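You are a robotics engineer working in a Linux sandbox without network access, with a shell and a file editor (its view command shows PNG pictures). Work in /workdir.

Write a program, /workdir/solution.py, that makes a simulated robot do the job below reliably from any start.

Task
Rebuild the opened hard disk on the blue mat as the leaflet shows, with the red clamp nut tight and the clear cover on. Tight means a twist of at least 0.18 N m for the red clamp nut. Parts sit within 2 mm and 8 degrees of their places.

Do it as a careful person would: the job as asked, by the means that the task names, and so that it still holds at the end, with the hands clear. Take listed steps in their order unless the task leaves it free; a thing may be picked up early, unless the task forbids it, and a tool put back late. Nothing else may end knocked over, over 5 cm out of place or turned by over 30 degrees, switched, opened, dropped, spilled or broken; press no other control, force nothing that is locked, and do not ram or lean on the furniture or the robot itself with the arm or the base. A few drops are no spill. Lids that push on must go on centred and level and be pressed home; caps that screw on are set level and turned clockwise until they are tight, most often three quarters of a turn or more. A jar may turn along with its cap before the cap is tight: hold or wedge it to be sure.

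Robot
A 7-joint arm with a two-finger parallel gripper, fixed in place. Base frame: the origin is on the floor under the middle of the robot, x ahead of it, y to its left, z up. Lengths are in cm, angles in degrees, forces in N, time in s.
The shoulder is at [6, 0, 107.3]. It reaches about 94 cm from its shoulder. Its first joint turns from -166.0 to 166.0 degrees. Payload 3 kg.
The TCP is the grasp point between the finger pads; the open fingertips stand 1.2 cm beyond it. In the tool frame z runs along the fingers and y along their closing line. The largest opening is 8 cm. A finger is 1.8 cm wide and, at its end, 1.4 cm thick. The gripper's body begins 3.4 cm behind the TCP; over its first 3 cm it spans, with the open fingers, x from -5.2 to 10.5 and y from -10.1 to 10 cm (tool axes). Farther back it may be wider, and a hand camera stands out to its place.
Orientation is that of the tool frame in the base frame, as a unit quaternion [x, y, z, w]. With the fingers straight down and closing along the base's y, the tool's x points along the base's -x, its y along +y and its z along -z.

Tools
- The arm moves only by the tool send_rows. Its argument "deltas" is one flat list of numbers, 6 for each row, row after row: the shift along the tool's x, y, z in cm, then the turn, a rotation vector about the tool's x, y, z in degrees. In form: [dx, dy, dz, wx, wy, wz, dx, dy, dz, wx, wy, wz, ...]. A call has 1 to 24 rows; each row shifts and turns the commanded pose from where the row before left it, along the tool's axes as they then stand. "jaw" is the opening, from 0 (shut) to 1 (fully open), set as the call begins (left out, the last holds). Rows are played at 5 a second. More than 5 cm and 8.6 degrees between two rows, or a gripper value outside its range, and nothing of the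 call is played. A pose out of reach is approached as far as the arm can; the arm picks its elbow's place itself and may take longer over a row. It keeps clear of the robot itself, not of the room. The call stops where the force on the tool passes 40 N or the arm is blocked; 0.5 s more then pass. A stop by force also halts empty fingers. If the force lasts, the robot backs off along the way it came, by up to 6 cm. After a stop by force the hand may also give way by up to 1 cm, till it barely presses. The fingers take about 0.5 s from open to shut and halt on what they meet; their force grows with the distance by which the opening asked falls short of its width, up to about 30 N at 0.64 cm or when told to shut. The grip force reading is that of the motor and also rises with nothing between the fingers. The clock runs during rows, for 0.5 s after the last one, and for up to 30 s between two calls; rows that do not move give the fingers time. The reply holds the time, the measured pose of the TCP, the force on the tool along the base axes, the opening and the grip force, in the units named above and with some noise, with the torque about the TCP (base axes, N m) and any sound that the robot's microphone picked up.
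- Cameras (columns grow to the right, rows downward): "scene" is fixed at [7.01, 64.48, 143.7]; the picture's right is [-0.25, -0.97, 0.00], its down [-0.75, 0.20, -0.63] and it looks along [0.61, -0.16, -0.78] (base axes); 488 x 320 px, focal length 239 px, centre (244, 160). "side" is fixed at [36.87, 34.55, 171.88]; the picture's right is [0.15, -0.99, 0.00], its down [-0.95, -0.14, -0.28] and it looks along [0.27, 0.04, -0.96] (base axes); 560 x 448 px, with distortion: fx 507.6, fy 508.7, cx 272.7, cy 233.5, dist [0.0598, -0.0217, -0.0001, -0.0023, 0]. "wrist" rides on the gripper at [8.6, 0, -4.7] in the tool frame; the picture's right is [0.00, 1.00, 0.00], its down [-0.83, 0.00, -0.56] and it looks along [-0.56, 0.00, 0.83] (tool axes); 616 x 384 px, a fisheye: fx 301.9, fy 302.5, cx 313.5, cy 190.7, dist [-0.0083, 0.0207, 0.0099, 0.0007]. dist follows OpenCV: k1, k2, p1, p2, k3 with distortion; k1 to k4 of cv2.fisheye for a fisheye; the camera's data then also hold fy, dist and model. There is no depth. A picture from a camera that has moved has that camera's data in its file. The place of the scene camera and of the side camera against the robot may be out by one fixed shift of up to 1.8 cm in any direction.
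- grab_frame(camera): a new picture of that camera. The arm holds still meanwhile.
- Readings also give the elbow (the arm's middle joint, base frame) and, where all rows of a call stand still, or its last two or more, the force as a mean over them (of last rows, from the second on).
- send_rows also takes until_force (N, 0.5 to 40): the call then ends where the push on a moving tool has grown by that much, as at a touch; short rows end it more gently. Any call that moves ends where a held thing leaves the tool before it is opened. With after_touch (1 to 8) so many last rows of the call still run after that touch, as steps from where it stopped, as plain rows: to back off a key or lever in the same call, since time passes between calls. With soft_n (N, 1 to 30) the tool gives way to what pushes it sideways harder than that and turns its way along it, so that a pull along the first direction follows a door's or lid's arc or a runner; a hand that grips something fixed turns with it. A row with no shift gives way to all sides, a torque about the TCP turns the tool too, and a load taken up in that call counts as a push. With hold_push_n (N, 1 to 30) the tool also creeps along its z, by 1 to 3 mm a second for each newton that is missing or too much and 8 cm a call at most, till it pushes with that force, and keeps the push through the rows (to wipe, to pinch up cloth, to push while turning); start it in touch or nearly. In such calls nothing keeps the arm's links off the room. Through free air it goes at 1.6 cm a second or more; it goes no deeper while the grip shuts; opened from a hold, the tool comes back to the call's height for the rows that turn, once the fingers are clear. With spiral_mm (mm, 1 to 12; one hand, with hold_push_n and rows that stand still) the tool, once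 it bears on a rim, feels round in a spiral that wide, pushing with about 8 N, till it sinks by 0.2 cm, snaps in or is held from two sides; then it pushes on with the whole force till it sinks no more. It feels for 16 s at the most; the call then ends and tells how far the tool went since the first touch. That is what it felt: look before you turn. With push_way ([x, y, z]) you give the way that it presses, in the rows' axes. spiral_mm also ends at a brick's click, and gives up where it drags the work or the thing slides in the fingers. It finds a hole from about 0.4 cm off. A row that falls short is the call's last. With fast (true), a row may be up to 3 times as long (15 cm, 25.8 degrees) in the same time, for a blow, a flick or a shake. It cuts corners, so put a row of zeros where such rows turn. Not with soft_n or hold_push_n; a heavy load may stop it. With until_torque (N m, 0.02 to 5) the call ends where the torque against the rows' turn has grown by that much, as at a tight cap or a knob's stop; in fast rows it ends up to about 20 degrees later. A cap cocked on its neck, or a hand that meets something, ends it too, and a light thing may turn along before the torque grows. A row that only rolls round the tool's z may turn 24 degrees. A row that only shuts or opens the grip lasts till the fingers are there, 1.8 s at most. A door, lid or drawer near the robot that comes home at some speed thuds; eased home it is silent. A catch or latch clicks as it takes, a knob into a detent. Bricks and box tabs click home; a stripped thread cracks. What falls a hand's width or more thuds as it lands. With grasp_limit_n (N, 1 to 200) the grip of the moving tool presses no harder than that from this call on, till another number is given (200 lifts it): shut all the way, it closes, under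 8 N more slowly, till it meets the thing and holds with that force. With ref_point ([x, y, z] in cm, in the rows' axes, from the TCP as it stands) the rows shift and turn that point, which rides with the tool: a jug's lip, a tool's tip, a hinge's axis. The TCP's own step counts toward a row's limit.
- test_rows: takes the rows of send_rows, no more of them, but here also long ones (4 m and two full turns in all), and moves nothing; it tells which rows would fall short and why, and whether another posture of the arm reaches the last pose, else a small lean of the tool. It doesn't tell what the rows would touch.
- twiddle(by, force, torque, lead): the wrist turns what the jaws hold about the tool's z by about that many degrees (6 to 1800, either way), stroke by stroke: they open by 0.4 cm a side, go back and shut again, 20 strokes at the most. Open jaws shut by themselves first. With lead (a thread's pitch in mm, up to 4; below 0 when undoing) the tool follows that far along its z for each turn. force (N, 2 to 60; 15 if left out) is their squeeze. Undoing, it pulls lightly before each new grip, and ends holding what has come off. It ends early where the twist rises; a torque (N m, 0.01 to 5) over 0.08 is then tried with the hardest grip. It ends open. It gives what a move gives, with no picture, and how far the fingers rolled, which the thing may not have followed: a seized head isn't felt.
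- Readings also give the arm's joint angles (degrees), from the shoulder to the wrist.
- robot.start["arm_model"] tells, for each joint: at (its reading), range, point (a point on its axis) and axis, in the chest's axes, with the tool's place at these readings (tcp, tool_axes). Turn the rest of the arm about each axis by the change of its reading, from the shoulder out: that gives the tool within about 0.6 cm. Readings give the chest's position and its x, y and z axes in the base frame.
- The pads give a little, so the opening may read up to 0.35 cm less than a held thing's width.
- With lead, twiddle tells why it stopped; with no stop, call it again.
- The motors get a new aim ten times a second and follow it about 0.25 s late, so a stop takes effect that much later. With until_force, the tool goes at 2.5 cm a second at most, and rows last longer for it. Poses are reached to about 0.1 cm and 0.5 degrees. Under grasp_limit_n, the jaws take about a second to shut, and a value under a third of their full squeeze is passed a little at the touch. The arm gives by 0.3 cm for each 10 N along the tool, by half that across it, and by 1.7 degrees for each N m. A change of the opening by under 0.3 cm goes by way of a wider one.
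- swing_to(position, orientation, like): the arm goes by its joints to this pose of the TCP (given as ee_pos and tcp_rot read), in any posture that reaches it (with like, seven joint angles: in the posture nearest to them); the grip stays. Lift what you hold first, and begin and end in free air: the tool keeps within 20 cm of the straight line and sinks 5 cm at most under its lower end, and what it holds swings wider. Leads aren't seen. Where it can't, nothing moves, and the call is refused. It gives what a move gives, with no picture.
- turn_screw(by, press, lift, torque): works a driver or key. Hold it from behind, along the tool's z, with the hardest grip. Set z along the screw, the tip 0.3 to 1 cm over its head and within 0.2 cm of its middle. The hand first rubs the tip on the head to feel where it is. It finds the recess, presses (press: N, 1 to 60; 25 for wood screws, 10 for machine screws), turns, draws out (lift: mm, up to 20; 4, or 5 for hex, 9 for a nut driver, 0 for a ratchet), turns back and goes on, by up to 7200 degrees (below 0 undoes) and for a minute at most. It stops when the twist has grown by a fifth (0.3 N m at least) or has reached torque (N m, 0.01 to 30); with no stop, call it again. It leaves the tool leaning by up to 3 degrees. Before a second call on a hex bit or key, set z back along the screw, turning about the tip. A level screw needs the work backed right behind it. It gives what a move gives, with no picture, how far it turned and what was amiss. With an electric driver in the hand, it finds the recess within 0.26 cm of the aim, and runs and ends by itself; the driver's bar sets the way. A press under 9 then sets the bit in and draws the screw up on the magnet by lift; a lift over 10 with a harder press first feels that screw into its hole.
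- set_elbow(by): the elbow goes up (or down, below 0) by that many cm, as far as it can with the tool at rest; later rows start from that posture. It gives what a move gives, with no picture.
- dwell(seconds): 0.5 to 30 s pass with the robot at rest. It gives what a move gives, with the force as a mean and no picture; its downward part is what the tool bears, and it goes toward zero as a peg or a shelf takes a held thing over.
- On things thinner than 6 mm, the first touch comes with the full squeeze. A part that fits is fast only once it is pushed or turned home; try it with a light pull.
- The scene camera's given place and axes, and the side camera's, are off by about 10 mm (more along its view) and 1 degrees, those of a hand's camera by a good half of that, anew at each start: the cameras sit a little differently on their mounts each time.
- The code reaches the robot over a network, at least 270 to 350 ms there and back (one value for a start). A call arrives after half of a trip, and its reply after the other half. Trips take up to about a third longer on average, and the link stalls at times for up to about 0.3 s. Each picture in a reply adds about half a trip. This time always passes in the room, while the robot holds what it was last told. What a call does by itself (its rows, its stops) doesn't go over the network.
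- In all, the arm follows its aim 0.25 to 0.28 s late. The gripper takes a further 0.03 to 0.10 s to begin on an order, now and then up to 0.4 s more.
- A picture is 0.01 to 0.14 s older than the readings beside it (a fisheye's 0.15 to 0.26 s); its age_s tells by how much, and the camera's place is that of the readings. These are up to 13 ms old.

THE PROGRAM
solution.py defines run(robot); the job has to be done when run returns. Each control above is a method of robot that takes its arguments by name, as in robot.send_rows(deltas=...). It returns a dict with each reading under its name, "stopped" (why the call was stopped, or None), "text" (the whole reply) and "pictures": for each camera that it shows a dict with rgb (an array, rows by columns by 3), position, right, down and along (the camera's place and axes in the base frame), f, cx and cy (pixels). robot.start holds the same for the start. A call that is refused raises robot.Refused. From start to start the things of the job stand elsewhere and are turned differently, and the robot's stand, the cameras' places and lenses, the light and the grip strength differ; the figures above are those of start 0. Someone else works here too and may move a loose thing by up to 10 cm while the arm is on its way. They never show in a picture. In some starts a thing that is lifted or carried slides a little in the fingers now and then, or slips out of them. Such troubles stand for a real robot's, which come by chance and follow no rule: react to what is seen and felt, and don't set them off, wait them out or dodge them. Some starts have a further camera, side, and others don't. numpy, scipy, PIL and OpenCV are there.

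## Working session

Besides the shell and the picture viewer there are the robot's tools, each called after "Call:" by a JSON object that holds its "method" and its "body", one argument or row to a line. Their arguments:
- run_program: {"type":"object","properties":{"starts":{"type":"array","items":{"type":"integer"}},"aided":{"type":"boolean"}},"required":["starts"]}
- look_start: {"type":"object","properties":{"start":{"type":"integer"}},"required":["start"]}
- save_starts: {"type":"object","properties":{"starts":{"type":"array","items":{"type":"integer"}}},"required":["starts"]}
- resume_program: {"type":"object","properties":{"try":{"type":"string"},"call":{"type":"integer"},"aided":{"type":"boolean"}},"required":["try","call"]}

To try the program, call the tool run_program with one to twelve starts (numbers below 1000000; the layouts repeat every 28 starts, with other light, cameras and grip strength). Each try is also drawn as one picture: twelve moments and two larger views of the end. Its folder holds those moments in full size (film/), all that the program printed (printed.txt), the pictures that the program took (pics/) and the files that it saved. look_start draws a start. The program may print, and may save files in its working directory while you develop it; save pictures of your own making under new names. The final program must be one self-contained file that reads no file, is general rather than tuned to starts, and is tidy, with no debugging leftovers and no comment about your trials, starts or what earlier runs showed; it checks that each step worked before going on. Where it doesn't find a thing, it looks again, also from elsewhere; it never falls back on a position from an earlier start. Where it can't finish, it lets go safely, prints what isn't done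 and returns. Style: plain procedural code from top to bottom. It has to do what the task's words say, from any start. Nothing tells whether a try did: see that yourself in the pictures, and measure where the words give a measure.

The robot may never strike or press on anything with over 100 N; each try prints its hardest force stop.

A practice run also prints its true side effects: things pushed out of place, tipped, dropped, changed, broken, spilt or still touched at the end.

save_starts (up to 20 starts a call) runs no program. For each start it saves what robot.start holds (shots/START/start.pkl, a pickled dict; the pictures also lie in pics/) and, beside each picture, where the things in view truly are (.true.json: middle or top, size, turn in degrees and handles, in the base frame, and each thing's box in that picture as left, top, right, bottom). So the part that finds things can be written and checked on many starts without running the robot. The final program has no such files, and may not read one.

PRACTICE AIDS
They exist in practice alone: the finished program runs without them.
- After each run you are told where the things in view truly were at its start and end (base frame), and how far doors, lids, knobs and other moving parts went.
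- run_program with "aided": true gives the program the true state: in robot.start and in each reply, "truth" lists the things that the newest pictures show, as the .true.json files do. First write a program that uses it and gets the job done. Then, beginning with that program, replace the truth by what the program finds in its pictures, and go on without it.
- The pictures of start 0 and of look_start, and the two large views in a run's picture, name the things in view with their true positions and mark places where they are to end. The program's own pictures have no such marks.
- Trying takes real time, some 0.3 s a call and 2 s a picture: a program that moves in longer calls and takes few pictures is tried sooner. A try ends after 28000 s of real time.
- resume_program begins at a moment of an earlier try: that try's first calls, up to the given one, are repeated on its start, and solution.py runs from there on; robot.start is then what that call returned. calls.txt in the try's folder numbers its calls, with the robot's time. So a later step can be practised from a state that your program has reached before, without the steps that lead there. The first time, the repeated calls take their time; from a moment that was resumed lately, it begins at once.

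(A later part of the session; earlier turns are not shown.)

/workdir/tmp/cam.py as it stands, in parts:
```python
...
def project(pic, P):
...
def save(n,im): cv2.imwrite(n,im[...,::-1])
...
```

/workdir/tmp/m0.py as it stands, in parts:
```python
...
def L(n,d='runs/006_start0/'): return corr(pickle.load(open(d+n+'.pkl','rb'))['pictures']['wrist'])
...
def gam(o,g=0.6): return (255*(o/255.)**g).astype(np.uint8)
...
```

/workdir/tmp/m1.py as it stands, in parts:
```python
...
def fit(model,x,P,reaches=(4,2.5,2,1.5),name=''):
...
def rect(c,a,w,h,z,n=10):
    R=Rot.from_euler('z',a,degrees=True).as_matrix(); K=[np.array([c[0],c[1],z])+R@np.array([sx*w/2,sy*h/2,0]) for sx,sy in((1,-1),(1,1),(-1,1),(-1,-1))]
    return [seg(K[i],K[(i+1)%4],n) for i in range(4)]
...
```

View /workdir/tmp/a.png

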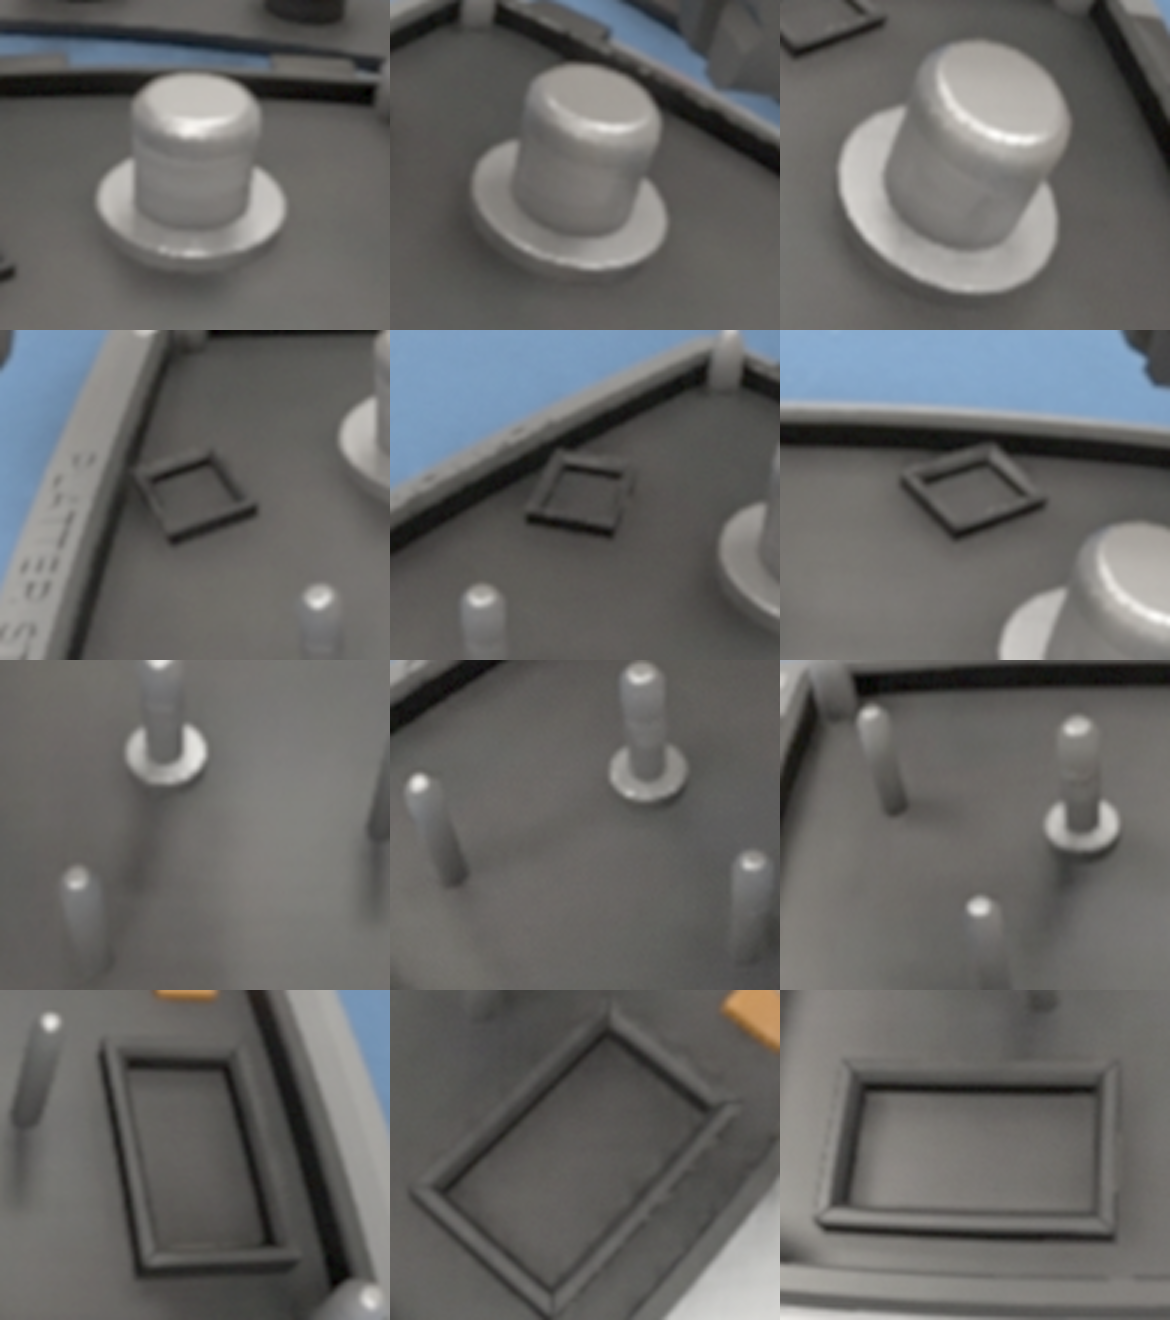

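```bash
cd /workdir; cat > tmp/m2.py <<'E'
import sys; sys.path.insert(0,'tmp')
from m1 import *
def nrm(t): return np.array([t[0,1],-t[0,0],0])
for nm,x in dict(ramp=(-1.6,-3.63,28,1.9,1.5,1.05),filt=(4.2,3.3,0,3.15,1.95,1.05)).items():
    for pol in (1,-1):
        fit(lambda x,cam:[(p,t,pol,((p-cam)@nrm(t))/np.linalg.norm(p-cam,axis=1)<-0.3) for p,t in rect(x[:2],x[2],x[3],x[4],x[5],12)],x,P,(3,2,1.5),name=nm+' outer near %d'%pol)
for nm,x in dict(ramp=(-1.6,-3.63,28,1.5,1.1,1.05),filt=(4.2,3.3,0,2.7,1.5,1.05)).items():
    for pol in (1,-1):
        fit(lambda x,cam:[(p,t,pol,((p-cam)@nrm(t))/np.linalg.norm(p-cam,axis=1)>0.3) for p,t in rect(x[:2],x[2],x[3],x[4],x[5],12)],x,P,(3,2,1.5),name=nm+' inner far %d'%pol)
def crops(names,c,w=220,h=130,s=2.7):
    out=[]
    for n in names:
        q=L(n); u=project(q,np.array(c)); im=cv2.getRectSubPix(q['rgb'],(w,h),(float(u[0]),float(u[1])))[::-1,::-1]
        out.append(cv2.resize(gam(im,0.8),None,fx=s,fy=s,interpolation=cv2.INTER_CUBIC))
    return np.vstack([np.hstack(out[:3]),np.hstack(out[3:])])
save('tmp/a.png',np.vstack([crops([f'head{i}' for i in range(6)],(54,32.2,75.9)),crops([f'yoke{i}' for i in range(6)],(65,23,77))]))
save('tmp/m.png',crops([f'head{i}' for i in range(6)],(60.1,34.9,75.9),90,90,4))
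E
python3 tmp/m2.py
```

```text
ramp outer near 1 [-1.612 -3.652 28.064  1.766  1.437  1.242] n 172 med 0.132
ramp outer near -1 [-1.581 -3.641 27.954  1.778  1.487  1.034] n 170 med 0.168
filt outer near 1 [4.208 3.302 0.186 3.128 1.957 1.347] n 185 med 0.169
filt outer near -1 [4.217 3.317 0.13  3.143 1.955 0.992] n 169 med 0.167
ramp inner far 1 [-1.639 -3.672 27.725  1.461  1.063  1.027] n 210 med 0.142
ramp inner far -1 [-1.667 -3.7   28.025  1.671  1.306  1.073] n 210 med 0.244
filt inner far 1 [ 4.221  3.319 -0.163  2.749  1.537  0.984] n 252 med 0.157
filt inner far -1 [4.255 3.331 0.116 2.863 1.589 1.215] n 250 med 0.265
```

View /workdir/tmp/a.png

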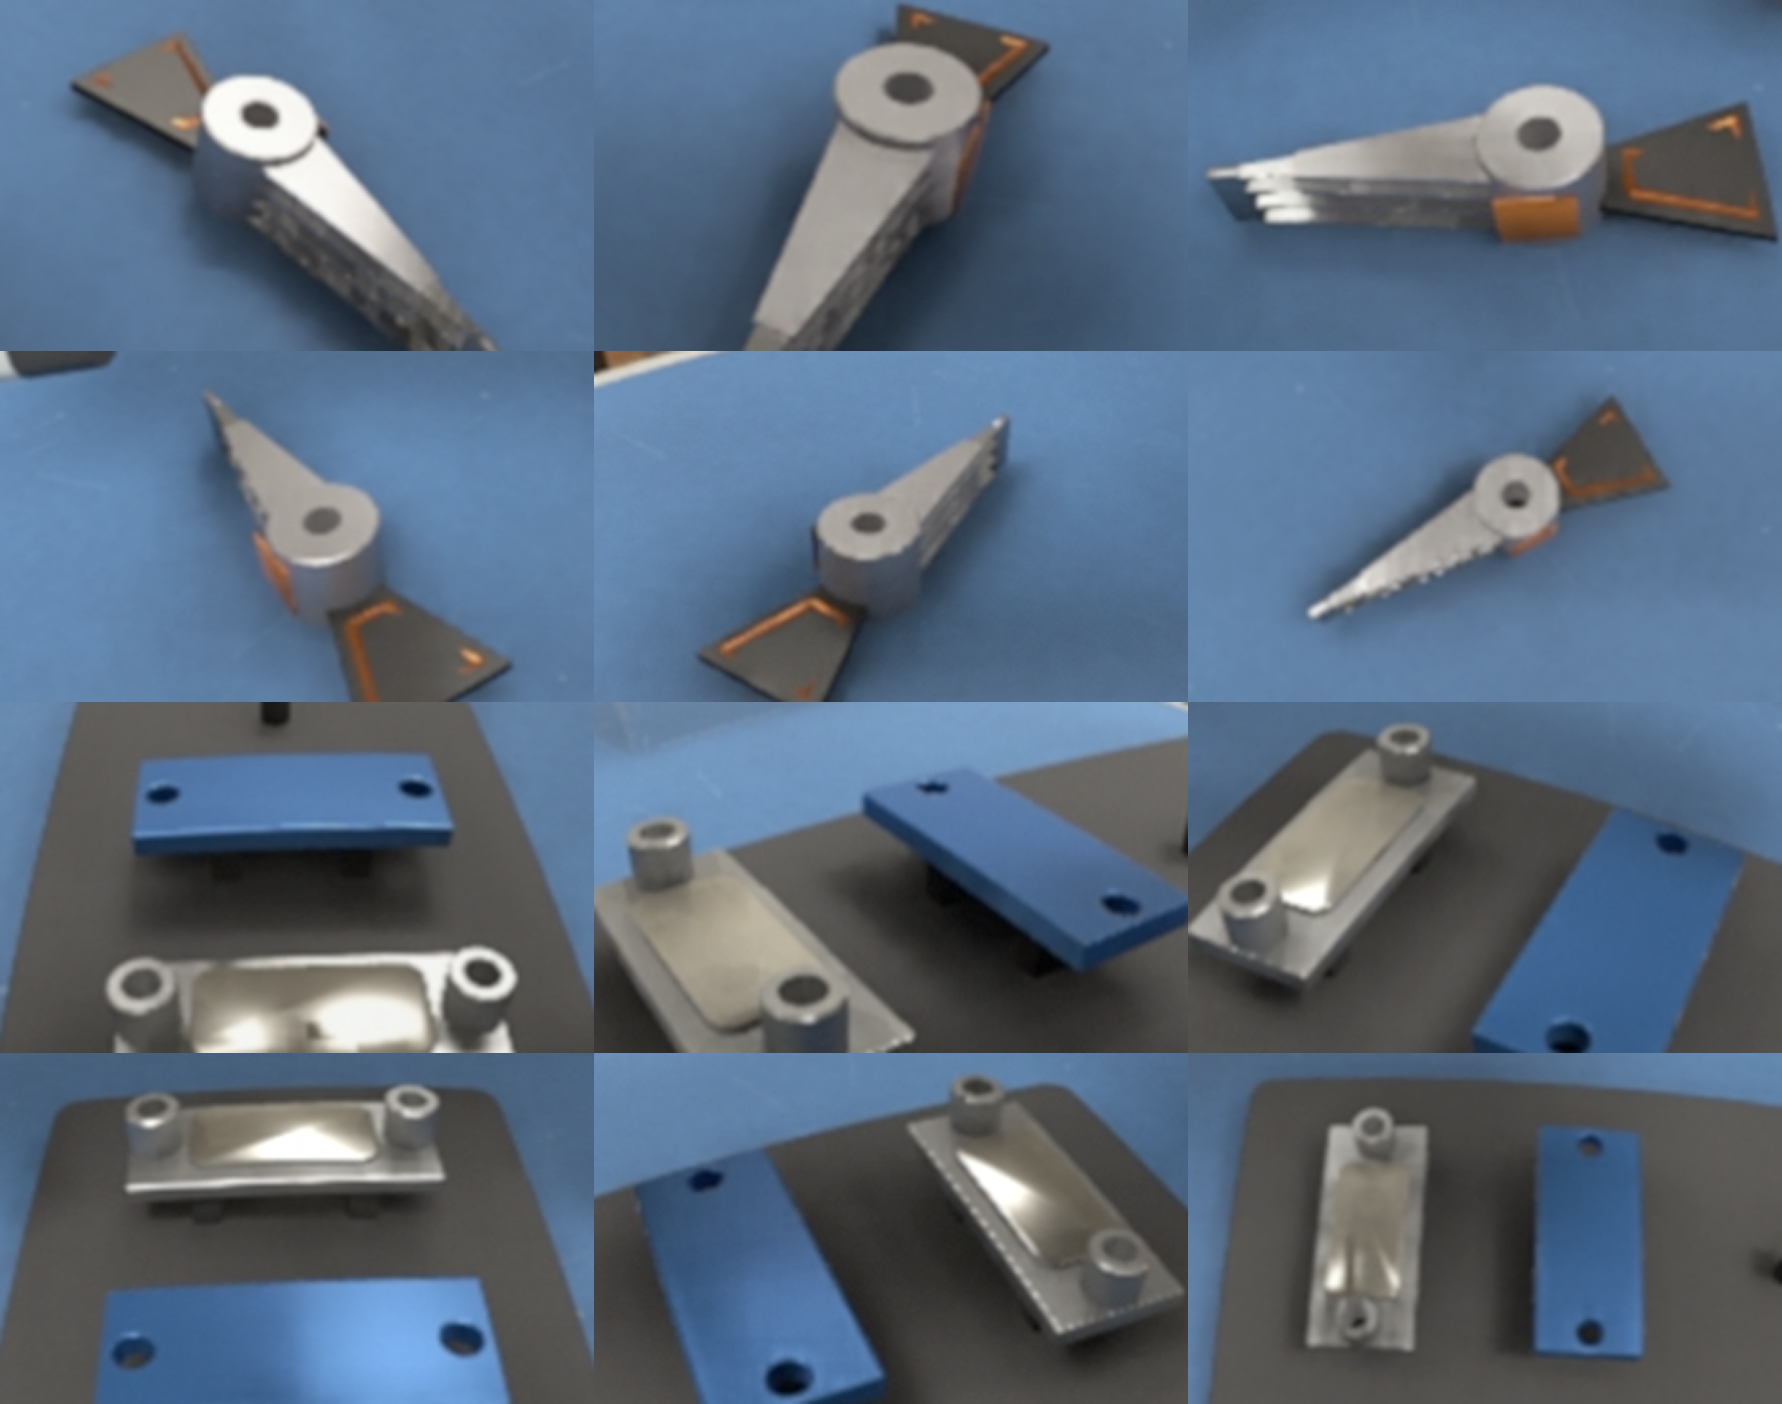

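View /workdir/tmp/m.png

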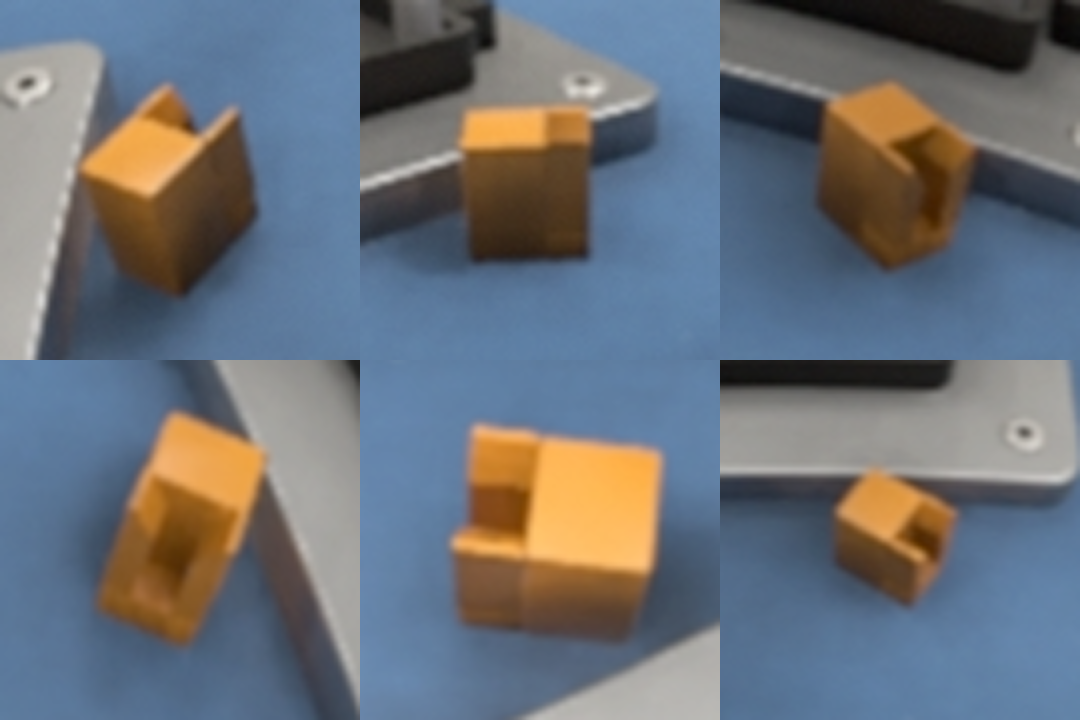

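```bash
cd /workdir; cat > tmp/lib1.py <<'E'
import numpy as np, cv2, pickle, time
from scipy.spatial.transform import Rotation as Rot
np.set_printoptions(precision=2,suppress=True,linewidth=200)
S={'b':np.array([-0.03,0.09,-0.107])}
def note(r):
    S['r']=r; S['p']=np.array(r['ee_pos'],float)+S['b']; S['R']=Rot.from_quat(r['tcp_rot']).as_matrix(); return r
def sync(): S['cp']=S['p'].copy(); S['cR']=S['R'].copy()
def Rz(a): return Rot.from_euler('z',a,degrees=True).as_matrix()
def down(yaw,tilt=0.0,roll=0.0):
    return Rz(yaw)@np.diag([-1.,1,-1])@Rot.from_euler('yx',[-tilt,roll],degrees=True).as_matrix()
def rows_to(p0,R0,p,R,step=4.0,turn=8.0):
    rv=Rot.from_matrix(R0.T@R).as_rotvec()
    n=max(1,int(np.ceil(max(np.linalg.norm(p-p0)/step,np.degrees(np.linalg.norm(rv))/turn))))
    out=[]
    for i in range(n):
        Ri=R0@Rot.from_rotvec(rv*i/n).as_matrix()
        out.append(list(Ri.T@(p-p0)/n)+list(np.degrees(rv)/n))
    return out
def say(tag,r):
    extra=[l for l in r['text'].split('\n') if l.split(':')[0] not in('clock','ee_pos','tcp_rot','force','mean force','ft_torque','finger_gap','grip_force','joint angles','elbow','chest position','chest axes',"joints allow a turn about the tool's z of")]
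    print(tag,'p',S['p'],'err',S['p']-S['cp'],np.degrees(Rot.from_matrix(S['cR'].T@S['R']).as_rotvec()),'F',r.get('mean force') or r['force'],'T',r['ft_torque'],'gap',r['finger_gap'],r['grip_force'],'t',r['clock'],r['stopped'],extra)
def move(robot,p,R=None,step=4.0,turn=8.0,still=0,tag='move',**kw):
    p=np.array(p,float); R=S['cR'] if R is None else R
    rows=rows_to(S['cp'],S['cR'],p,R,step,turn)+[[0]*6]*still
    for i in range(0,len(rows),24):
        r=note(robot.send_rows(deltas=[float(x) for row in rows[i:i+24] for x in row],**kw))
        if r['stopped']: break
    S['cp']=p; S['cR']=R; say(tag,r)
    if r['stopped'] or np.linalg.norm(S['p']-p)>0.4: sync()
    return r
def turn_to(robot,p,yaw,tilt=0):
    y0=S['yaw']; p0=S['cp']; n=int(abs(yaw-y0)//170)+1
    for i in range(1,n+1): move(robot,p0+(np.array(p)-p0)*i/n,down(y0+(yaw-y0)*i/n,tilt))
    S['yaw']=yaw
def settle(robot,p,R,tol=0.035,n=6):
    for k in range(n):
        e=np.array(p)-S['p']; er=Rot.from_matrix(R@S['R'].T).as_rotvec()
        if np.linalg.norm(e[:2])<tol and abs(e[2])<0.08 and np.degrees(np.linalg.norm(er))<0.45: return
        move(robot,S['cp']+e,Rot.from_rotvec(er).as_matrix()@S['cR'],tag='  settle %s'%e)
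def jaw(robot,w,n=3,**kw):
    r=note(robot.send_rows(deltas=[0.]*6*n,jaw=w/8,**kw)); say('jaw',r); return r
def snap(robot,name):
    r=robot.grab_frame(camera='wrist'); r['last']=S['r']
    pickle.dump(r,open(name+'.pkl','wb')); return r
def tell(r,name):
    for t in r.get('truth',[]):
        if name in t['name']: print('   truth',t['name'],D_of(t['centre']),t['yaw']-DY,t['tilt'],t['foot_top_z'])
DC=np.array([61.13,44.978,75.2]); DY=-44.88
def D(u,v,z): return DC+Rz(DY)@np.array([u,v,z])
def D_of(p): return Rz(-DY)@(np.array(p)-DC)
def job(robot,name,key,src,tipz,yaw,w,dst,dtip0,dtip1,dyaw,tilt=0,limit=20,touch=5,release=True):
    print('=====',name)
    src=np.array([src[0],src[1],tipz+1.2]); R=down(yaw,tilt)
    turn_to(robot,[src[0],src[1],84],yaw,tilt)
    move(robot,src+[0,0,2.5],jaw=min(1,(w+0.9)/8),still=1); snap(robot,name+'_a')
    move(robot,src+[0,0,0.3],step=1,until_force=5); settle(robot,src+[0,0,0],R,0.05)
    jaw(robot,0,4,grasp_limit_n=limit); tell(snap(robot,name+'_b'),key)
    move(robot,src+[0,0,1],step=0.4); move(robot,[src[0],src[1],82],still=2); tell(snap(robot,name+'_c'),key)
    turn_to(robot,D(dst[0],dst[1],6.8),dyaw,tilt); R=down(dyaw,tilt)
    q=D(dst[0],dst[1],dtip0+1.2); move(robot,q,step=1.5); settle(robot,q,R); tell(snap(robot,name+'_d'),key)
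    r=move(robot,S['cp']-[0,0,dtip0-dtip1],step=0.1,until_force=touch,tag='insert'); print('   tip z',S['p'][2]-76.4, 'lateral',D_of(S['p'])[:2]-dst)
    tell(snap(robot,name+'_e'),key)
    if release:
        jaw(robot,w+0.6); move(robot,S['cp']+[0,0,3],step=0.7,still=1); tell(snap(robot,name+'_f'),key); move(robot,[S['cp'][0],S['cp'][1],84])
E
cat > tmp/e3.py <<'E'
def run(robot):
    note(robot.start); sync(); S['yaw']=0
    job(robot,'ramp','ramp',(60.1,34.9),75.2+0.8,101,1.0,(-1.595,-3.635),2.3,1.6,DY+28+180)
    job(robot,'p1','platter',(33.3,51.4),77.25-0.35,45,6.5,(-2.8,0.2),3.2,1.25,DY+47+90)
    job(robot,'s1','spacer',(54.3,57.1),77.0+0.05,45,2.9,(-2.8,0.2),3.6,1.4,DY+90)
    job(robot,'p2','platter',(39.8,58.3),77.25-0.35,45,6.5,(-2.8,0.2),3.2,1.4,DY+47+90)
    job(robot,'s2','spacer',(59.2,60.3),77.0+0.05,45,2.9,(-2.8,0.2),3.6,1.9,DY+90,tilt=6)
    job(robot,'p3','platter',(46.3,65.2),77.25-0.35,45,6.5,(-2.8,0.2),3.2,1.9,DY+47+90)
    job(robot,'nut','nut',(49.4,53.8),77.0+0.15,45,3.0,(-2.8,0.2),3.7,2.5,DY+90+140,release=False)
E
cat tmp/lib1.py tmp/e3.py > solution.py
```

```text
(no output)
```

Call:
{"method": "run_program", "body": {
  "starts": [0],
  "aided": true
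}}

```text
start 0: the program ran to its end; ended at 237 s after 184 calls; force stops 0; side effects: disk nut is still touched; picture: runs/007_start0/film.png
truly, at the start (base frame, cm): platter middle [46.3, 65.2, 77.3], turned -43.0 degrees; spacer ring middle [59.2, 60.3, 77.2], turned -56.0 degrees; platter middle [39.8, 58.3, 77.3], turned -43.0 degrees; spacer ring middle [54.3, 57.1, 77.2], turned -56.0 degrees; platter middle [33.3, 51.4, 77.3], turned -43.0 degrees; orange head ramp middle [60.1, 34.9, 75.9], turned -79.0 degrees; silver magnet yoke middle [63.5, 24.5, 77.1], turned -47.0 degrees; head stack middle [54.0, 32.2, 75.9], turned -15.0 degrees; blue magnet yoke middle [66.3, 21.4, 76.9], turned -47.0 degrees; white air filter middle [74.1, 40.0, 76.0], turned -91.0 degrees; clear service cover middle [81.5, 32.6, 77.3], turned -129.0 degrees; red clamp nut middle [49.4, 53.8, 77.4], turned -56.0 degrees; parts board middle [67.4, 20.2, 76.4], turned -47.0 degrees; platter board middle [39.8, 58.3, 76.4], turned -43.0 degrees; ring board middle [54.3, 57.1, 76.2], turned -56.0 degrees
truly, at the end (base frame, cm): platter middle [59.3, 47.0, 77.8], turned 4.0 degrees; spacer ring middle [59.3, 47.0, 77.6], turned -56.0 degrees; platter middle [59.3, 47.0, 77.3], turned 4.0 degrees; spacer ring middle [59.3, 47.0, 77.0], turned -57.0 degrees; platter middle [59.3, 47.0, 76.8], turned 3.0 degrees; orange head ramp middle [57.4, 43.5, 77.0], turned -17.0 degrees; silver magnet yoke middle [63.5, 24.5, 77.1], turned -47.0 degrees; head stack middle [54.0, 32.2, 75.9], turned -15.0 degrees; blue magnet yoke middle [66.3, 21.4, 76.9], turned -47.0 degrees; white air filter middle [74.1, 40.0, 76.0], turned -91.0 degrees; clear service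 cover middle [81.5, 32.6, 77.3], turned -129.0 degrees; red clamp nut middle [59.3, 47.0, 78.6], turned 83.0 degrees; ring board middle [54.3, 57.1, 76.2], turned -56.0 degrees; platter board middle [39.8, 58.3, 76.4], turned -43.0 degrees; parts board middle [67.4, 20.2, 76.4], turned -47.0 degrees; leaflet middle [85.5, 63.9, 88.3], turned -41.0 degrees
] T [-0.01, 0.03, 0.0] gap 3.95 0.0 t 215.6 None []
jaw p [49.45 53.8  78.37] err [0.05 0.11 0.11] [-0.15  0.06  0.54] F [-0.11, -0.2, -0.02] T [0.01, 0.01, 0.0] gap 2.85 17.6 t 217.7 None []
   truth red clamp nut [-14.4   -2.03   2.2 ] -12.119999999999997 0 [77.0, 77.8]
move p [49.37 53.83 79.37] err [-0.03  0.03  0.02] [-0.04  0.11  0.54] F [0.8, -0.5, -0.5] T [-0.02, -0.02, 0.02] gap 2.85 17.3 t 219.6 None []
move p [49.35 53.84 81.99] err [-0.05  0.04 -0.01] [-0.17 -0.19  0.54] F [0.02, 0.05, 0.27] T [0.02, -0.01, 0.04] gap 2.85 17.7 t 221.0 None []
   truth red clamp nut [-14.54  -2.03   5.8 ] -12.119999999999997 0 [80.6, 81.4]
move p [59.3  47.16 82.12] err [0.01 0.06 0.12] [0.11 0.12 0.65] F [0.0, 0.3, -0.1] T [0.02, -0.02, -0.02] gap 2.85 17.3 t 226.0 None []
move p [59.23 47.16 80.26] err [-0.06  0.06  0.16] [0.33 0.24 0.08] F [-0.3, -0.4, 0.8] T [-0.02, -0.01, 0.0] gap 2.85 17.8 t 227.2 None []
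  settle [ 0.06 -0.06 -0.16] p [59.23 47.07 80.08] err [-0.11  0.04  0.15] [-0.    0.11  0.15] F [-1.4, 0.5, 0.1] T [0.04, -0.01, 0.04] gap 2.85 17.8 t 228.2 None []
  settle [0.06 0.03 0.02] p [59.34 47.14 80.08] err [-0.06  0.08  0.13] [0.33 0.24 0.23] F [-0.2, -0.6, -0.1] T [-0.01, 0.01, 0.02] gap 2.85 17.8 t 229.2 None []
  settle [-0.05 -0.04  0.02] p [59.23 47.08 80.08] err [-0.12  0.07  0.11] [0.11 0.12 0.3 ] F [0.2, 1.6, 0.9] T [0.0, 0.01, 0.01] gap 2.85 17.9 t 230.3 None []
  settle [0.06 0.02 0.02] p [59.33 47.05 80.18] err [-0.08  0.02  0.19] [0.45 0.25 0.38] F [-0.6, 0.4, -0.7] T [0.0, -0.03, 0.01] gap 2.85 17.5 t 231.3 None []
  settle [-0.04  0.05 -0.08] p [59.24 47.09 80.06] err [-0.12  0.02  0.16] [0.11 0.12 0.46] F [1.1, -1.0, 0.4] T [0.0, 0.0, -0.01] gap 2.85 17.7 t 232.3 None []
  settle [0.05 0.01 0.04] p [59.34 47.04 80.03] err [-0.07 -0.04  0.09] [0.45 0.25 0.08] F [0.1, -0.1, 0.0] T [-0.03, 0.01, 0.02] gap 2.85 17.5 t 233.4 None []
   truth red clamp nut [-2.58  0.14  3.9 ] 128.88 0 [78.7, 79.5]
insert p [59.32 47.11 79.59] err [-0.09  0.03  0.85] [0.45 0.25 0.08] F [-0.7, -0.1, 0.3] T [0.04, 0.01, 0.03] gap 2.85 17.2 t 236.2 stopped in row 7: the force on the tool changed by as much as was asked; the commanded pose now lies on the row's line, as far along as the tool got ["stopped in row 7: the force on the tool changed by as much as was asked; the commanded pose now lies on the row's line, as far along as the tool got"]
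   tip z 3.192999999999998 lateral [0.01 0.03]
   truth red clamp nut [-2.72  0.14  3.4 ] 127.88 0 [78.2, 79.0]
```

```bash
cd /workdir; d=$(ls -d runs/*start0 | tail -1); echo $d; cut -c1-220 $d/printed.txt | grep -v "^move" | awk '/truth platter|truth spacer/{ if ($0 !~ /\[ *-2\.[0-9]+ +0\./) next } {print}' | sed 's/None \[\]//' | head -130
```

```text
runs/007_start0
===== ramp
  settle [ 0.02 -0.02 -0.32] p [60.09 34.9  77.24] err [-0.03  0.02  0.07] [-0.09  0.07 -0.07] F [-0.6, 0.4, -0.4] T [0.02, 0.01, -0.03] gap 1.87 0.1 t 8.0 
jaw p [60.09 34.9  77.25] err [-0.03  0.02  0.08] [-0.09  0.07 -0.07] F [-0.02, -0.03, 0.21] T [0.0, -0.02, -0.01] gap 0.94 19.0 t 10.0 
   truth orange head ramp [ 6.38 -7.87  0.8 ] -34.12 0 [75.2, 76.7]
   truth orange head ramp [ 6.45 -7.94  5.5 ] -34.12 0 [79.9, 81.4]
  settle [-0.14 -0.    0.05] p [57.42 43.46 78.68] err [ 0.12 -0.07 -0.06] [ 0.24  0.08 -0.07] F [0.6, 0.3, -0.1] T [0.0, 0.04, 0.03] gap 0.94 18.8 t 18.7 
  settle [0.01 0.07 0.02] p [57.35 43.59 78.79] err [ 0.04 -0.    0.03] [-0.1   0.13  0.07] F [-0.2, -0.2, 1.0] T [0.0, -0.02, 0.05] gap 0.94 18.5 t 19.8 
  settle [ 0.08 -0.06 -0.09] p [57.34 43.57 78.67] err [-0.06  0.04  0.  ] [0.02 0.11 0.1 ] F [0.1, 0.9, 0.1] T [0.0, -0.02, 0.01] gap 0.94 18.5 t 20.8 
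  settle [ 0.09 -0.04  0.03] p [57.52 43.54 78.74] err [0.03 0.05 0.05] [0.36 0.06 0.13] F [-0.2, 0.8, 0.0] T [-0.02, 0.0, -0.03] gap 0.94 19.2 t 21.9 
  settle [-0.09 -0.01 -0.04] p [57.4  43.46 78.71] err [-0.01 -0.02  0.06] [0.15 0.21 0.15] F [-0.3, 0.1, -0.2] T [-0.01, -0.04, 0.03] gap 0.94 18.9 t 22.9 
  settle [ 0.03  0.07 -0.01] p [57.42 43.57 78.61] err [-0.02  0.03 -0.03] [-0.19  0.26  0.18] F [0.9, -0.2, -0.5] T [-0.02, -0.03, -0.01] gap 0.94 18.9 t 23.9 
   truth orange head ramp [-1.6  -3.68  2.1 ] 27.880000000000003 0 [76.6, 78.1]
insert p [57.45 43.59 78.33] err [0.01 0.05 0.39] [-0.19  0.26  0.18] F [0.6, 0.9, 0.2] T [-0.01, -0.01, -0.01] gap 0.94 18.9 t 26.9 stopped in row 8: the force on the tool changed by as much as was asked; the commanded 
   tip z 1.9329999999999927 lateral [-0.03  0.05]
   truth orange head ramp [-1.6  -3.68  1.9 ] 27.880000000000003 0 [76.3, 77.8]
jaw p [57.45 43.59 78.33] err [0. 0. 0.] [0.13 0.1  0.  ] F [-0.38, 0.14, -0.01] T [0.0, 0.01, 0.01] gap 1.62 0.0 t 29.0 
   truth orange head ramp [-1.6  -3.68  1.8 ] 27.880000000000003 0 [76.3, 77.8]
===== p1
  settle [ 0.05  0.24 -0.44] p [33.24 51.46 78.12] err [-0.11 -0.18  0.17] [-0.26  0.02 -0.31] F [0.9, 0.4, 0.0] T [0.01, 0.02, 0.04] gap 7.39 0.0 t 41.2 
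  settle [ 0.06 -0.06 -0.02] p [33.34 51.45 78.05] err [-0.07 -0.13  0.12] [-0.41  0.08 -0.23] F [0.9, -0.2, 0.4] T [0.0, 0.01, -0.02] gap 7.39 0.2 t 42.2 
  settle [-0.04 -0.05  0.05] p [33.33 51.45 78.16] err [-0.04 -0.08  0.18] [-0.55  0.14 -0.16] F [-1.4, 0.0, -0.1] T [-0.01, 0.01, -0.05] gap 7.39 0.1 t 43.3 
  settle [-0.03 -0.05 -0.06] p [33.25 51.36 78.13] err [-0.09 -0.12  0.21] [-0.21 -0.09 -0.08] F [0.1, -0.8, 0.1] T [0.01, 0.0, 0.01] gap 7.39 0.1 t 44.3 
  settle [ 0.05  0.04 -0.03] p [33.25 51.45 78.  ] err [-0.14 -0.07  0.12] [-0.47 -0.07 -0.47] F [0.1, 0.2, 0.0] T [-0.01, -0.02, -0.02] gap 7.39 0.2 t 45.4 
  settle [ 0.05 -0.05  0.1 ] p [33.38 51.43 78.13] err [-0.06 -0.04  0.15] [-0.72 -0.05 -0.39] F [0.0, -0.1, 0.7] T [0.01, 0.0, -0.04] gap 7.39 0.0 t 46.4 
jaw p [33.39 51.43 78.12] err [-0.05 -0.04  0.14] [-0.38 -0.28 -0.39] F [-0.03, 0.03, -0.29] T [-0.01, -0.03, 0.0] gap 6.4 18.0 t 48.4 
  settle [ 0.13 -0.05 -0.03] p [59.31 47.1  79.62] err [-0.1   0.06  0.06] [-0.24 -0.25 -0.3 ] F [-0.3, -0.3, -0.1] T [0.0, -0.01, 0.02] gap 6.4 17.5 t 56.7 
   truth platter [-2.72  0.14  3.6 ] 48.88 0 [78.7, 78.9]
insert p [59.33 47.13 77.63] err [-0.08  0.09  0.02] [-0.32 -0.17 -0.46] F [-2.0, 2.5, 1.0] T [0.02, 0.05, -0.01] gap 6.4 17.6 t 62.1 
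   tip z 1.2329999999999899 lateral [0.01 0.05]
   truth platter [-2.65  0.21  1.6 ] 48.88 0 [76.7, 76.8]
jaw p [59.34 47.07 77.6 ] err [-0.07  0.03 -0.01] [-0.32 -0.17 -0.46] F [-0.17, 0.38, 0.1] T [0.02, 0.0, 0.02] gap 7.11 0.1 t 64.2 
   truth platter [-2.65  0.21  1.6 ] 48.88 0 [76.7, 76.8]
===== s1
  settle [-0.02  0.02 -0.35] p [54.28 57.1  78.31] err [ 0.   -0.02  0.12] [-0.38 -0.28 -0.36] F [0.2, 0.3, -0.5] T [0.01, -0.02, 0.02] gap 3.83 0.0 t 74.2 
jaw p [54.24 57.11 78.26] err [-0.04 -0.01  0.07] [-0.38 -0.28 -0.36] F [0.02, 0.0, 0.12] T [-0.01, 0.01, 0.0] gap 2.76 17.8 t 76.2 
  settle [0.23 0.09 0.05] p [59.3  47.17 80.  ] err [-0.21 -0.01 -0.04] [-0.47 -0.07 -0.22] F [0.1, -0.4, 0.1] T [0.02, -0.02, 0.03] gap 2.76 17.5 t 83.7 
  settle [-0.01 -0.07 -0.  ] p [59.4  47.06 80.04] err [-0.1  -0.05 -0.  ] [-0.78 -0.2  -0.39] F [-0.4, -0.1, -0.4] T [0.02, 0.02, -0.02] gap 2.76 17.9 t 84.8 
  settle [-0.11  0.04 -0.04] p [59.32 47.13 79.98] err [-0.07 -0.01 -0.02] [-0.32 -0.13 -0.55] F [-0.2, 0.1, 0.6] T [0.04, 0.0, -0.01] gap 2.76 17.5 t 85.8 
  settle [-0.03 -0.03  0.02] p [59.3  47.1  80.06] err [-0.06 -0.01  0.05] [-0.68 -0.16 -0.1 ] F [-0.2, 0.5, -1.1] T [-0.01, 0.01, -0.02] gap 2.76 17.4 t 86.8 
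  settle [-0.01 -0.   -0.06] p [59.29 47.15 79.94] err [-0.05  0.05 -0.01] [-0.21 -0.09 -0.26] F [0.1, 0.8, 0.5] T [-0.01, 0.0, -0.02] gap 2.76 17.7 t 87.8 
  settle [-0.   -0.05  0.06] p [59.31 47.11 80.06] err [-0.03  0.06  0.05] [-0.53 -0.22 -0.32] F [-0.5, 0.5, -0.2] T [0.01, -0.01, 0.01] gap 2.76 17.2 t 88.9 
   truth spacer ring [-2.72  0.28  3.8 ] -11.119999999999997 0 [78.8, 79.2]
insert p [59.29 47.11 78.08] err [-0.05  0.06  0.27] [-0.47 -0.07 -0.42] F [0.2, -1.0, 0.9] T [0.01, 0.01, -0.01] gap 2.75 17.5 t 95.0 stopped in row 23: the force on the tool changed by as much as was asked; the command
   tip z 1.6829999999999927 lateral [-0.01  0.01]
   truth spacer ring [-2.79  0.21  1.8 ] -12.119999999999997 0 [76.8, 77.2]
jaw p [59.29 47.11 78.08] err [0. 0. 0.] [0. 0. 0.] F [-0.03, 0.1, -0.01] T [-0.01, -0.01, 0.0] gap 3.53 0.0 t 97.2 
   truth spacer ring [-2.79  0.21  1.8 ] -12.119999999999997 0 [76.8, 77.2]
===== p2
  settle [-0.06 -0.02 -0.23] p [39.83 58.31 78.13] err [ 0.09  0.03 -0.03] [-0.21 -0.09  0.16] F [0.2, 0.4, -0.2] T [0.02, -0.04, 0.01] gap 7.43 0.1 t 107.2 
jaw p [39.81 58.3  78.1 ] err [ 0.07  0.02 -0.06] [-0.21 -0.09  0.16] F [-0.06, 0.05, 0.09] T [-0.02, 0.03, 0.03] gap 6.4 17.5 t 109.2 
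   truth platter [-2.72  0.14  1.6 ] 47.88 0 [76.7, 76.8]
   truth platter [-2.72  0.14  1.6 ] 47.88 0 [76.7, 76.8]
  settle [-0.02  0.09  0.07] p [59.23 47.1  79.65] err [-0.03 -0.08 -0.01] [0.16 0.   0.35] F [-0.4, -0.1, 0.7] T [-0.02, 0.0, -0.02] gap 6.38 17.7 t 117.7 
  settle [ 0.06 -0.   -0.05] p [59.38 47.16 79.54] err [ 0.06 -0.02 -0.07] [ 0.24 -0.08  0.53] F [0.1, 1.0, -0.1] T [-0.01, 0.02, 0.01] gap 6.38 17.7 t 118.7 
  settle [-0.09 -0.06  0.06] p [59.28 47.15 79.61] err [ 0.05  0.04 -0.06] [ 0.33 -0.15  0.13] F [0.2, 0.1, -0.6] T [0.01, 0.0, 0.02] gap 6.38 17.2 t 119.7 
  settle [ 0.01 -0.05 -0.01] p [59.28 47.02 79.61] err [ 0.04 -0.04 -0.05] [-0.16  0.16  0.31] F [-0.6, -0.1, 0.1] T [0.02, 0.02, 0.05] gap 6.38 18.1 t 120.7 
  settle [ 0.01  0.08 -0.01] p [59.27 47.12 79.6 ] err [ 0.03 -0.01 -0.04] [-0.08  0.08  0.48] F [0.4, 0.2, 0.0] T [0.03, -0.02, 0.0] gap 6.38 17.2 t 121.7 
   truth platter [-2.79  0.21  3.6 ] 48.88 1 [78.7, 78.9]
   truth platter [-2.72  0.14  1.6 ] 47.88 0 [76.7, 76.8]
insert p [59.29 47.13 78.15] err [ 0.05 -0.    0.31] [-0.08  0.08  0.48] F [-0.6, -1.3, 0.1] T [0.01, 0.01, 0.03] gap 6.38 17.6 t 126.9 stopped in row 18: the force on the tool changed by as much as was asked; the comman
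   tip z 1.7530000000000001 lateral [-0.02  0.03]
   truth platter [-2.79  0.21  2.1 ] 48.88 1 [77.2, 77.5]
   truth platter [-2.65  0.21  1.6 ] 47.88 0 [76.7, 76.8]
jaw p [59.25 47.09 78.12] err [-0.04 -0.04 -0.03] [-0.   -0.   -0.49] F [0.05, 0.21, 0.09] T [-0.01, -0.01, 0.0] gap 7.12 0.2 t 129.0 
   truth platter [-2.72  0.14  2.1 ] 47.88 0 [77.2, 77.4]
   truth platter [-2.65  0.21  1.6 ] 47.88 0 [76.7, 76.8]
===== s2
  settle [ 0.08 -0.03 -0.19] p [59.18 60.21 78.23] err [-0.1  -0.06 -0.12] [-0.07 -0.18 -0.44] F [-0.6, -0.1, -0.7] T [0.0, 0.01, -0.01] gap 3.8 0.1 t 139.4 
  settle [0.02 0.09 0.02] p [59.11 60.3  78.29] err [-0.19 -0.06 -0.08] [-0.03 -0.24 -0.41] F [1.1, -0.2, -0.1] T [-0.01, 0.01, 0.01] gap 3.8 0.2 t 140.4 
  settle [ 0.09 -0.   -0.04] p [59.24 60.37 78.28] err [-0.15  0.01 -0.05] [-0.   -0.31 -0.38] F [0.3, -0.2, -0.8] T [0.0, 0.0, 0.02] gap 3.8 0.0 t 141.4 
  settle [-0.04 -0.07 -0.03] p [59.21 60.24 78.17] err [-0.14 -0.05 -0.12] [ 0.03 -0.37 -0.34] F [0.2, 0.1, 0.0] T [-0.02, 0.01, -0.01] gap 3.8 0.0 t 142.5 
  settle [-0.01  0.06  0.08] p [59.27 60.37 78.33] err [-0.07  0.02 -0.04] [ 0.06 -0.44 -0.31] F [-0.7, -1.2, 0.0] T [0.04, 0.0, 0.05] gap 3.8 0.1 t 143.5 
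  settle [-0.07 -0.07 -0.08] p [59.12 60.29 78.17] err [-0.15  0.01 -0.12] [ 0.1  -0.5  -0.28] F [-0.4, -0.4, 0.5] T [0.02, -0.03, -0.02] gap 3.8 0.1 t 144.5 
jaw p [59.13 60.27 78.22] err [-0.14 -0.01 -0.07] [ 0.33 -0.16 -0.29] F [0.12, -0.23, 0.24] T [0.01, 0.0, -0.04] gap 2.76 17.6 t 146.5 
   truth spacer ring [-2.79  0.21  1.8 ] -12.119999999999997 0 [76.8, 77.2]
   truth spacer ring [-2.79  0.21  1.8 ] -12.119999999999997 0 [76.8, 77.2]
  settle [0.05 0.21 0.08] p [59.28 47.23 80.05] err [-0.05 -0.07 -0.02] [ 0.38 -0.   -0.22] F [0.0, 0.1, -0.2] T [-0.01, -0.01, 0.01] gap 2.76 17.6 t 155.7 
  settle [ 0.01 -0.13 -0.05] p [59.36 47.05 79.95] err [ 0.02 -0.12 -0.07] [-0.17 -0.18 -0.45] F [-0.1, 0.1, -0.9] T [-0.01, 0.01, -0.03] gap 2.76 17.5 t 156.8 
  settle [-0.07  0.05  0.05] p [59.3  47.14 80.09] err [ 0.03 -0.07  0.02] [ 0.1  -0.16 -0.2 ] F [-0.1, -0.2, 0.6] T [0.04, 0.0, 0.0] gap 2.76 17.5 t 157.8 
  settle [-0.01 -0.04 -0.09] p [59.22 47.07 79.92] err [-0.04 -0.1  -0.05] [ 0.04 -0.02 -0.41] F [0.3, -0.3, -1.0] T [0.03, 0.0, 0.0] gap 2.76 17.0 t 158.8 
  settle [0.07 0.03 0.08] p [59.24 47.12 80.06] err [-0.08 -0.07  0.01] [-0.03  0.13 -0.61] F [-0.5, -0.1, -0.3] T [0.03, 0.01, 0.02] gap 2.76 17.1 t 159.8 
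  settle [ 0.05 -0.02 -0.06] p [59.32 47.07 80.03] err [-0.05 -0.1   0.04] [-0.24 -0.17 -0.19] F [-0.3, -0.1, 0.5] T [-0.01, -0.02, -0.01] gap 2.76 17.6 t 160.8 
   truth spacer ring [-2.72  0.28  3.8 ] -12.119999999999997 1 [78.8, 79.3]
   truth spacer ring [-2.79  0.21  1.8 ] -12.119999999999997 0 [76.8, 77.2]
insert p [59.29 47.09 79.48] err [-0.08 -0.08  1.19] [-0.24 -0.18 -0.23] F [0.0, 0.1, 0.6] T [-0.03, -0.01, 0.03] gap 2.76 17.2 t 163.7 stopped in row 8: the force on the tool changed by as much as was asked; the command
   tip z 3.0829999999999984 lateral [ 0.01 -0.  ]
   truth spacer ring [-2.72  0.28  3.3 ] -13.119999999999997 9 [78.1, 79.0]
   truth spacer ring [-2.79  0.21  1.8 ] -12.119999999999997 0 [76.8, 77.2]
jaw p [59.3  47.08 79.51] err [ 0.01 -0.01  0.03] [0. 0. 0.] F [-0.12, 0.09, -0.04] T [0.02, 0.01, 0.04] gap 3.55 0.1 t 165.8 
   truth spacer ring [-2.79  0.21  2.4 ] -12.119999999999997 0 [77.4, 77.8]
   truth spacer ring [-2.79  0.21  1.8 ] -12.119999999999997 0 [76.8, 77.2]
===== p3
  settle [-0.03 -0.05 -0.32] p [46.36 65.25 78.14] err [0.09 0.1  0.07] [0.38 0.28 0.16] F [-0.4, 0.3, -0.1] T [0.0, -0.04, 0.0] gap 7.45 0.1 t 175.9 
  settle [-0.06 -0.05 -0.04] p [46.23 65.17 78.05] err [0.02 0.07 0.02] [ 0.11  0.04 -0.13] F [0.3, -0.3, 0.3] T [0.02, 0.01, 0.01] gap 7.45 0.0 t 176.9 
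  settle [0.07 0.03 0.05] p [46.26 65.15 78.02] err [-0.02  0.02 -0.06] [0.36 0.02 0.1 ] F [-1.3, 0.5, -0.1] T [0.01, -0.02, 0.02] gap 7.45 0.0 t 177.9 
  settle [0.04 0.05 0.08] p [46.35 65.28 78.19] err [0.03 0.1  0.03] [ 0.51 -0.04  0.33] F [0.1, 0.0, 0.5] T [-0.04, 0.01, -0.02] gap 7.45 0.1 t 179.0 
  settle [-0.05 -0.08 -0.09] p [46.32 65.08 78.01] err [ 0.05 -0.02 -0.05] [ 0.17  0.19 -0.06] F [0.2, -0.3, 0.4] T [-0.03, -0.04, 0.01] gap 7.45 0.0 t 180.0 
  settle [-0.02  0.12  0.09] p [46.24 65.22 78.16] err [-0.01 -0.    0.01] [0.32 0.13 0.16] F [0.3, 0.8, 0.4] T [0.02, 0.02, -0.01] gap 7.45 0.1 t 181.0 
jaw p [46.24 65.21 78.16] err [-0.01 -0.01  0.01] [0.42 0.17 0.01] F [0.06, 0.04, -0.08] T [-0.04, 0.0, 0.04] gap 6.41 17.4 t 183.1 
   truth platter [-2.72  0.14  2.1 ] 47.88 0 [77.2, 77.4]
   truth platter [-2.65  0.21  1.6 ] 47.88 0 [76.7, 76.8]
   truth platter [-2.72  0.14  2.1 ] 47.88 0 [77.2, 77.4]
   truth platter [-2.65  0.21  1.6 ] 47.88 0 [76.7, 76.8]
  settle [-0.09  0.06 -0.06] p [59.27 47.13 79.62] err [ 0.08 -0.02  0.09] [ 0.32  0.33 -0.3 ] F [-0.7, 0.1, -0.4] T [0.0, 0.0, -0.01] gap 6.41 17.3 t 191.4 
  settle [ 0.02 -0.03 -0.02] p [59.25 47.16 79.61] err [0.04 0.04 0.1 ] [-0.09  0.4   0.04] F [0.1, 1.0, -0.5] T [0.02, 0.0, 0.02] gap 6.41 17.6 t 192.4 
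  settle [ 0.04 -0.06 -0.01] p [59.33 47.05 79.64] err [ 0.08 -0.    0.14] [ 0.24  0.09 -0.11] F [1.5, -0.3, -0.2] T [0.0, 0.01, 0.02] gap 6.41 17.7 t 193.5 
  settle [-0.04  0.05 -0.04] p [59.25 47.14 79.59] err [0.04 0.04 0.13] [ 0.32  0.33 -0.18] F [-0.6, -0.9, -0.2] T [-0.02, 0.01, 0.02] gap 6.41 18.1 t 194.5 
  settle [ 0.04 -0.04  0.01] p [59.29 47.1  79.53] err [0.05 0.05 0.07] [ 0.07  0.41 -0.33] F [0.4, -0.8, 0.1] T [0.02, 0.06, -0.01] gap 6.41 17.6 t 195.6 
   truth platter [-2.79  0.21  3.5 ] 48.88 0 [78.6, 78.8]
   truth platter [-2.72  0.14  2.1 ] 47.88 0 [77.2, 77.4]
   truth platter [-2.65  0.21  1.6 ] 47.88 0 [76.7, 76.8]
insert p [59.31 47.12 79.13] err [0.07 0.07 0.97] [ 0.07  0.41 -0.33] F [0.2, -0.2, 1.5] T [0.02, -0.01, 0.02] gap 6.41 17.3 t 198.3 stopped in row 7: the force on the tool changed by as much as was asked; the commanded 
   tip z 2.73299999999999 lateral [-0.    0.03]
   truth platter [-2.79  0.21  3.1 ] 48.88 18 [77.2, 79.4]
   truth platter [-2.72  0.14  2.2 ] 47.88 4 [77.1, 77.7]
   truth platter [-2.72  0.14  1.6 ] 47.88 0 [76.7, 76.8]
jaw p [59.31 47.12 79.13] err [0. 0. 0.] [0. 0. 0.] F [0.17, 0.01, 0.2] T [-0.01, -0.02, 0.0] gap 7.13 0.0 t 200.4 
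   truth platter [-2.72  0.14  2.6 ] 48.88 0 [77.8, 77.9]
   truth platter [-2.72  0.14  2.1 ] 48.88 0 [77.2, 77.4]
   truth platter [-2.72  0.14  1.6 ] 47.88 0 [76.7, 76.8]
===== nut
  settle [-0.14 -0.07 -0.43] p [49.31 53.76 78.3 ] err [0.05 0.03 0.09] [-0.21 -0.09  0.16] F [0.4, -0.9, 0.2] T [0.01, 0.01, 0.0] gap 3.95 0.1 t 210.4 
  settle [0.09 0.04 0.05] p [49.42 53.75 78.36] err [ 0.07 -0.02  0.1 ] [-0.32 -0.13 -0.02] F [-0.1, 0.6, -0.2] T [0.0, -0.01, 0.0] gap 3.95 0.2 t 211.5 
  settle [-0.02  0.05 -0.01] p [49.36 53.9  78.31] err [0.03 0.08 0.06] [-0.42 -0.18  0.31] F [-0.2, -0.7, -0.1] T [0.05, 0.01, -0.02] gap 3.95 0.0 t 212.5 
  settle [ 0.04 -0.1   0.04] p [49.45 53.79 78.36] err [0.08 0.07 0.07] [-0.17 -0.19  0.13] F [-0.7, -0.3, -0.5] T [0.0, 0.02, 0.02] gap 3.95 0.0 t 213.5 
  settle [-0.05  0.01 -0.01] p [49.32 53.84 78.36] err [0.   0.11 0.09] [ 0.09 -0.21  0.11] F [0.0, -0.6, 0.6] T [-0.01, 0.01, 0.0] gap 3.95 0.0 t 214.6 
  settle [ 0.08 -0.04 -0.01] p [49.44 53.79 78.37] err [0.04 0.1  0.11] [-0.15  0.06  0.54] F [-0.2, -0.4, -0.4] T [-0.01, 0.03, 0.0] gap 3.95 0.0 t 215.6 
jaw p [49.45 53.8  78.37] err [0.05 0.11 0.11] [-0.15  0.06  0.54] F [-0.11, -0.2, -0.02] T [0.01, 0.01, 0.0] gap 2.85 17.6 t 217.7 
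   truth red clamp nut [-14.4   -2.03   2.2 ] -12.119999999999997 0 [77.0, 77.8]
   truth red clamp nut [-14.54  -2.03   5.8 ] -12.119999999999997 0 [80.6, 81.4]
```

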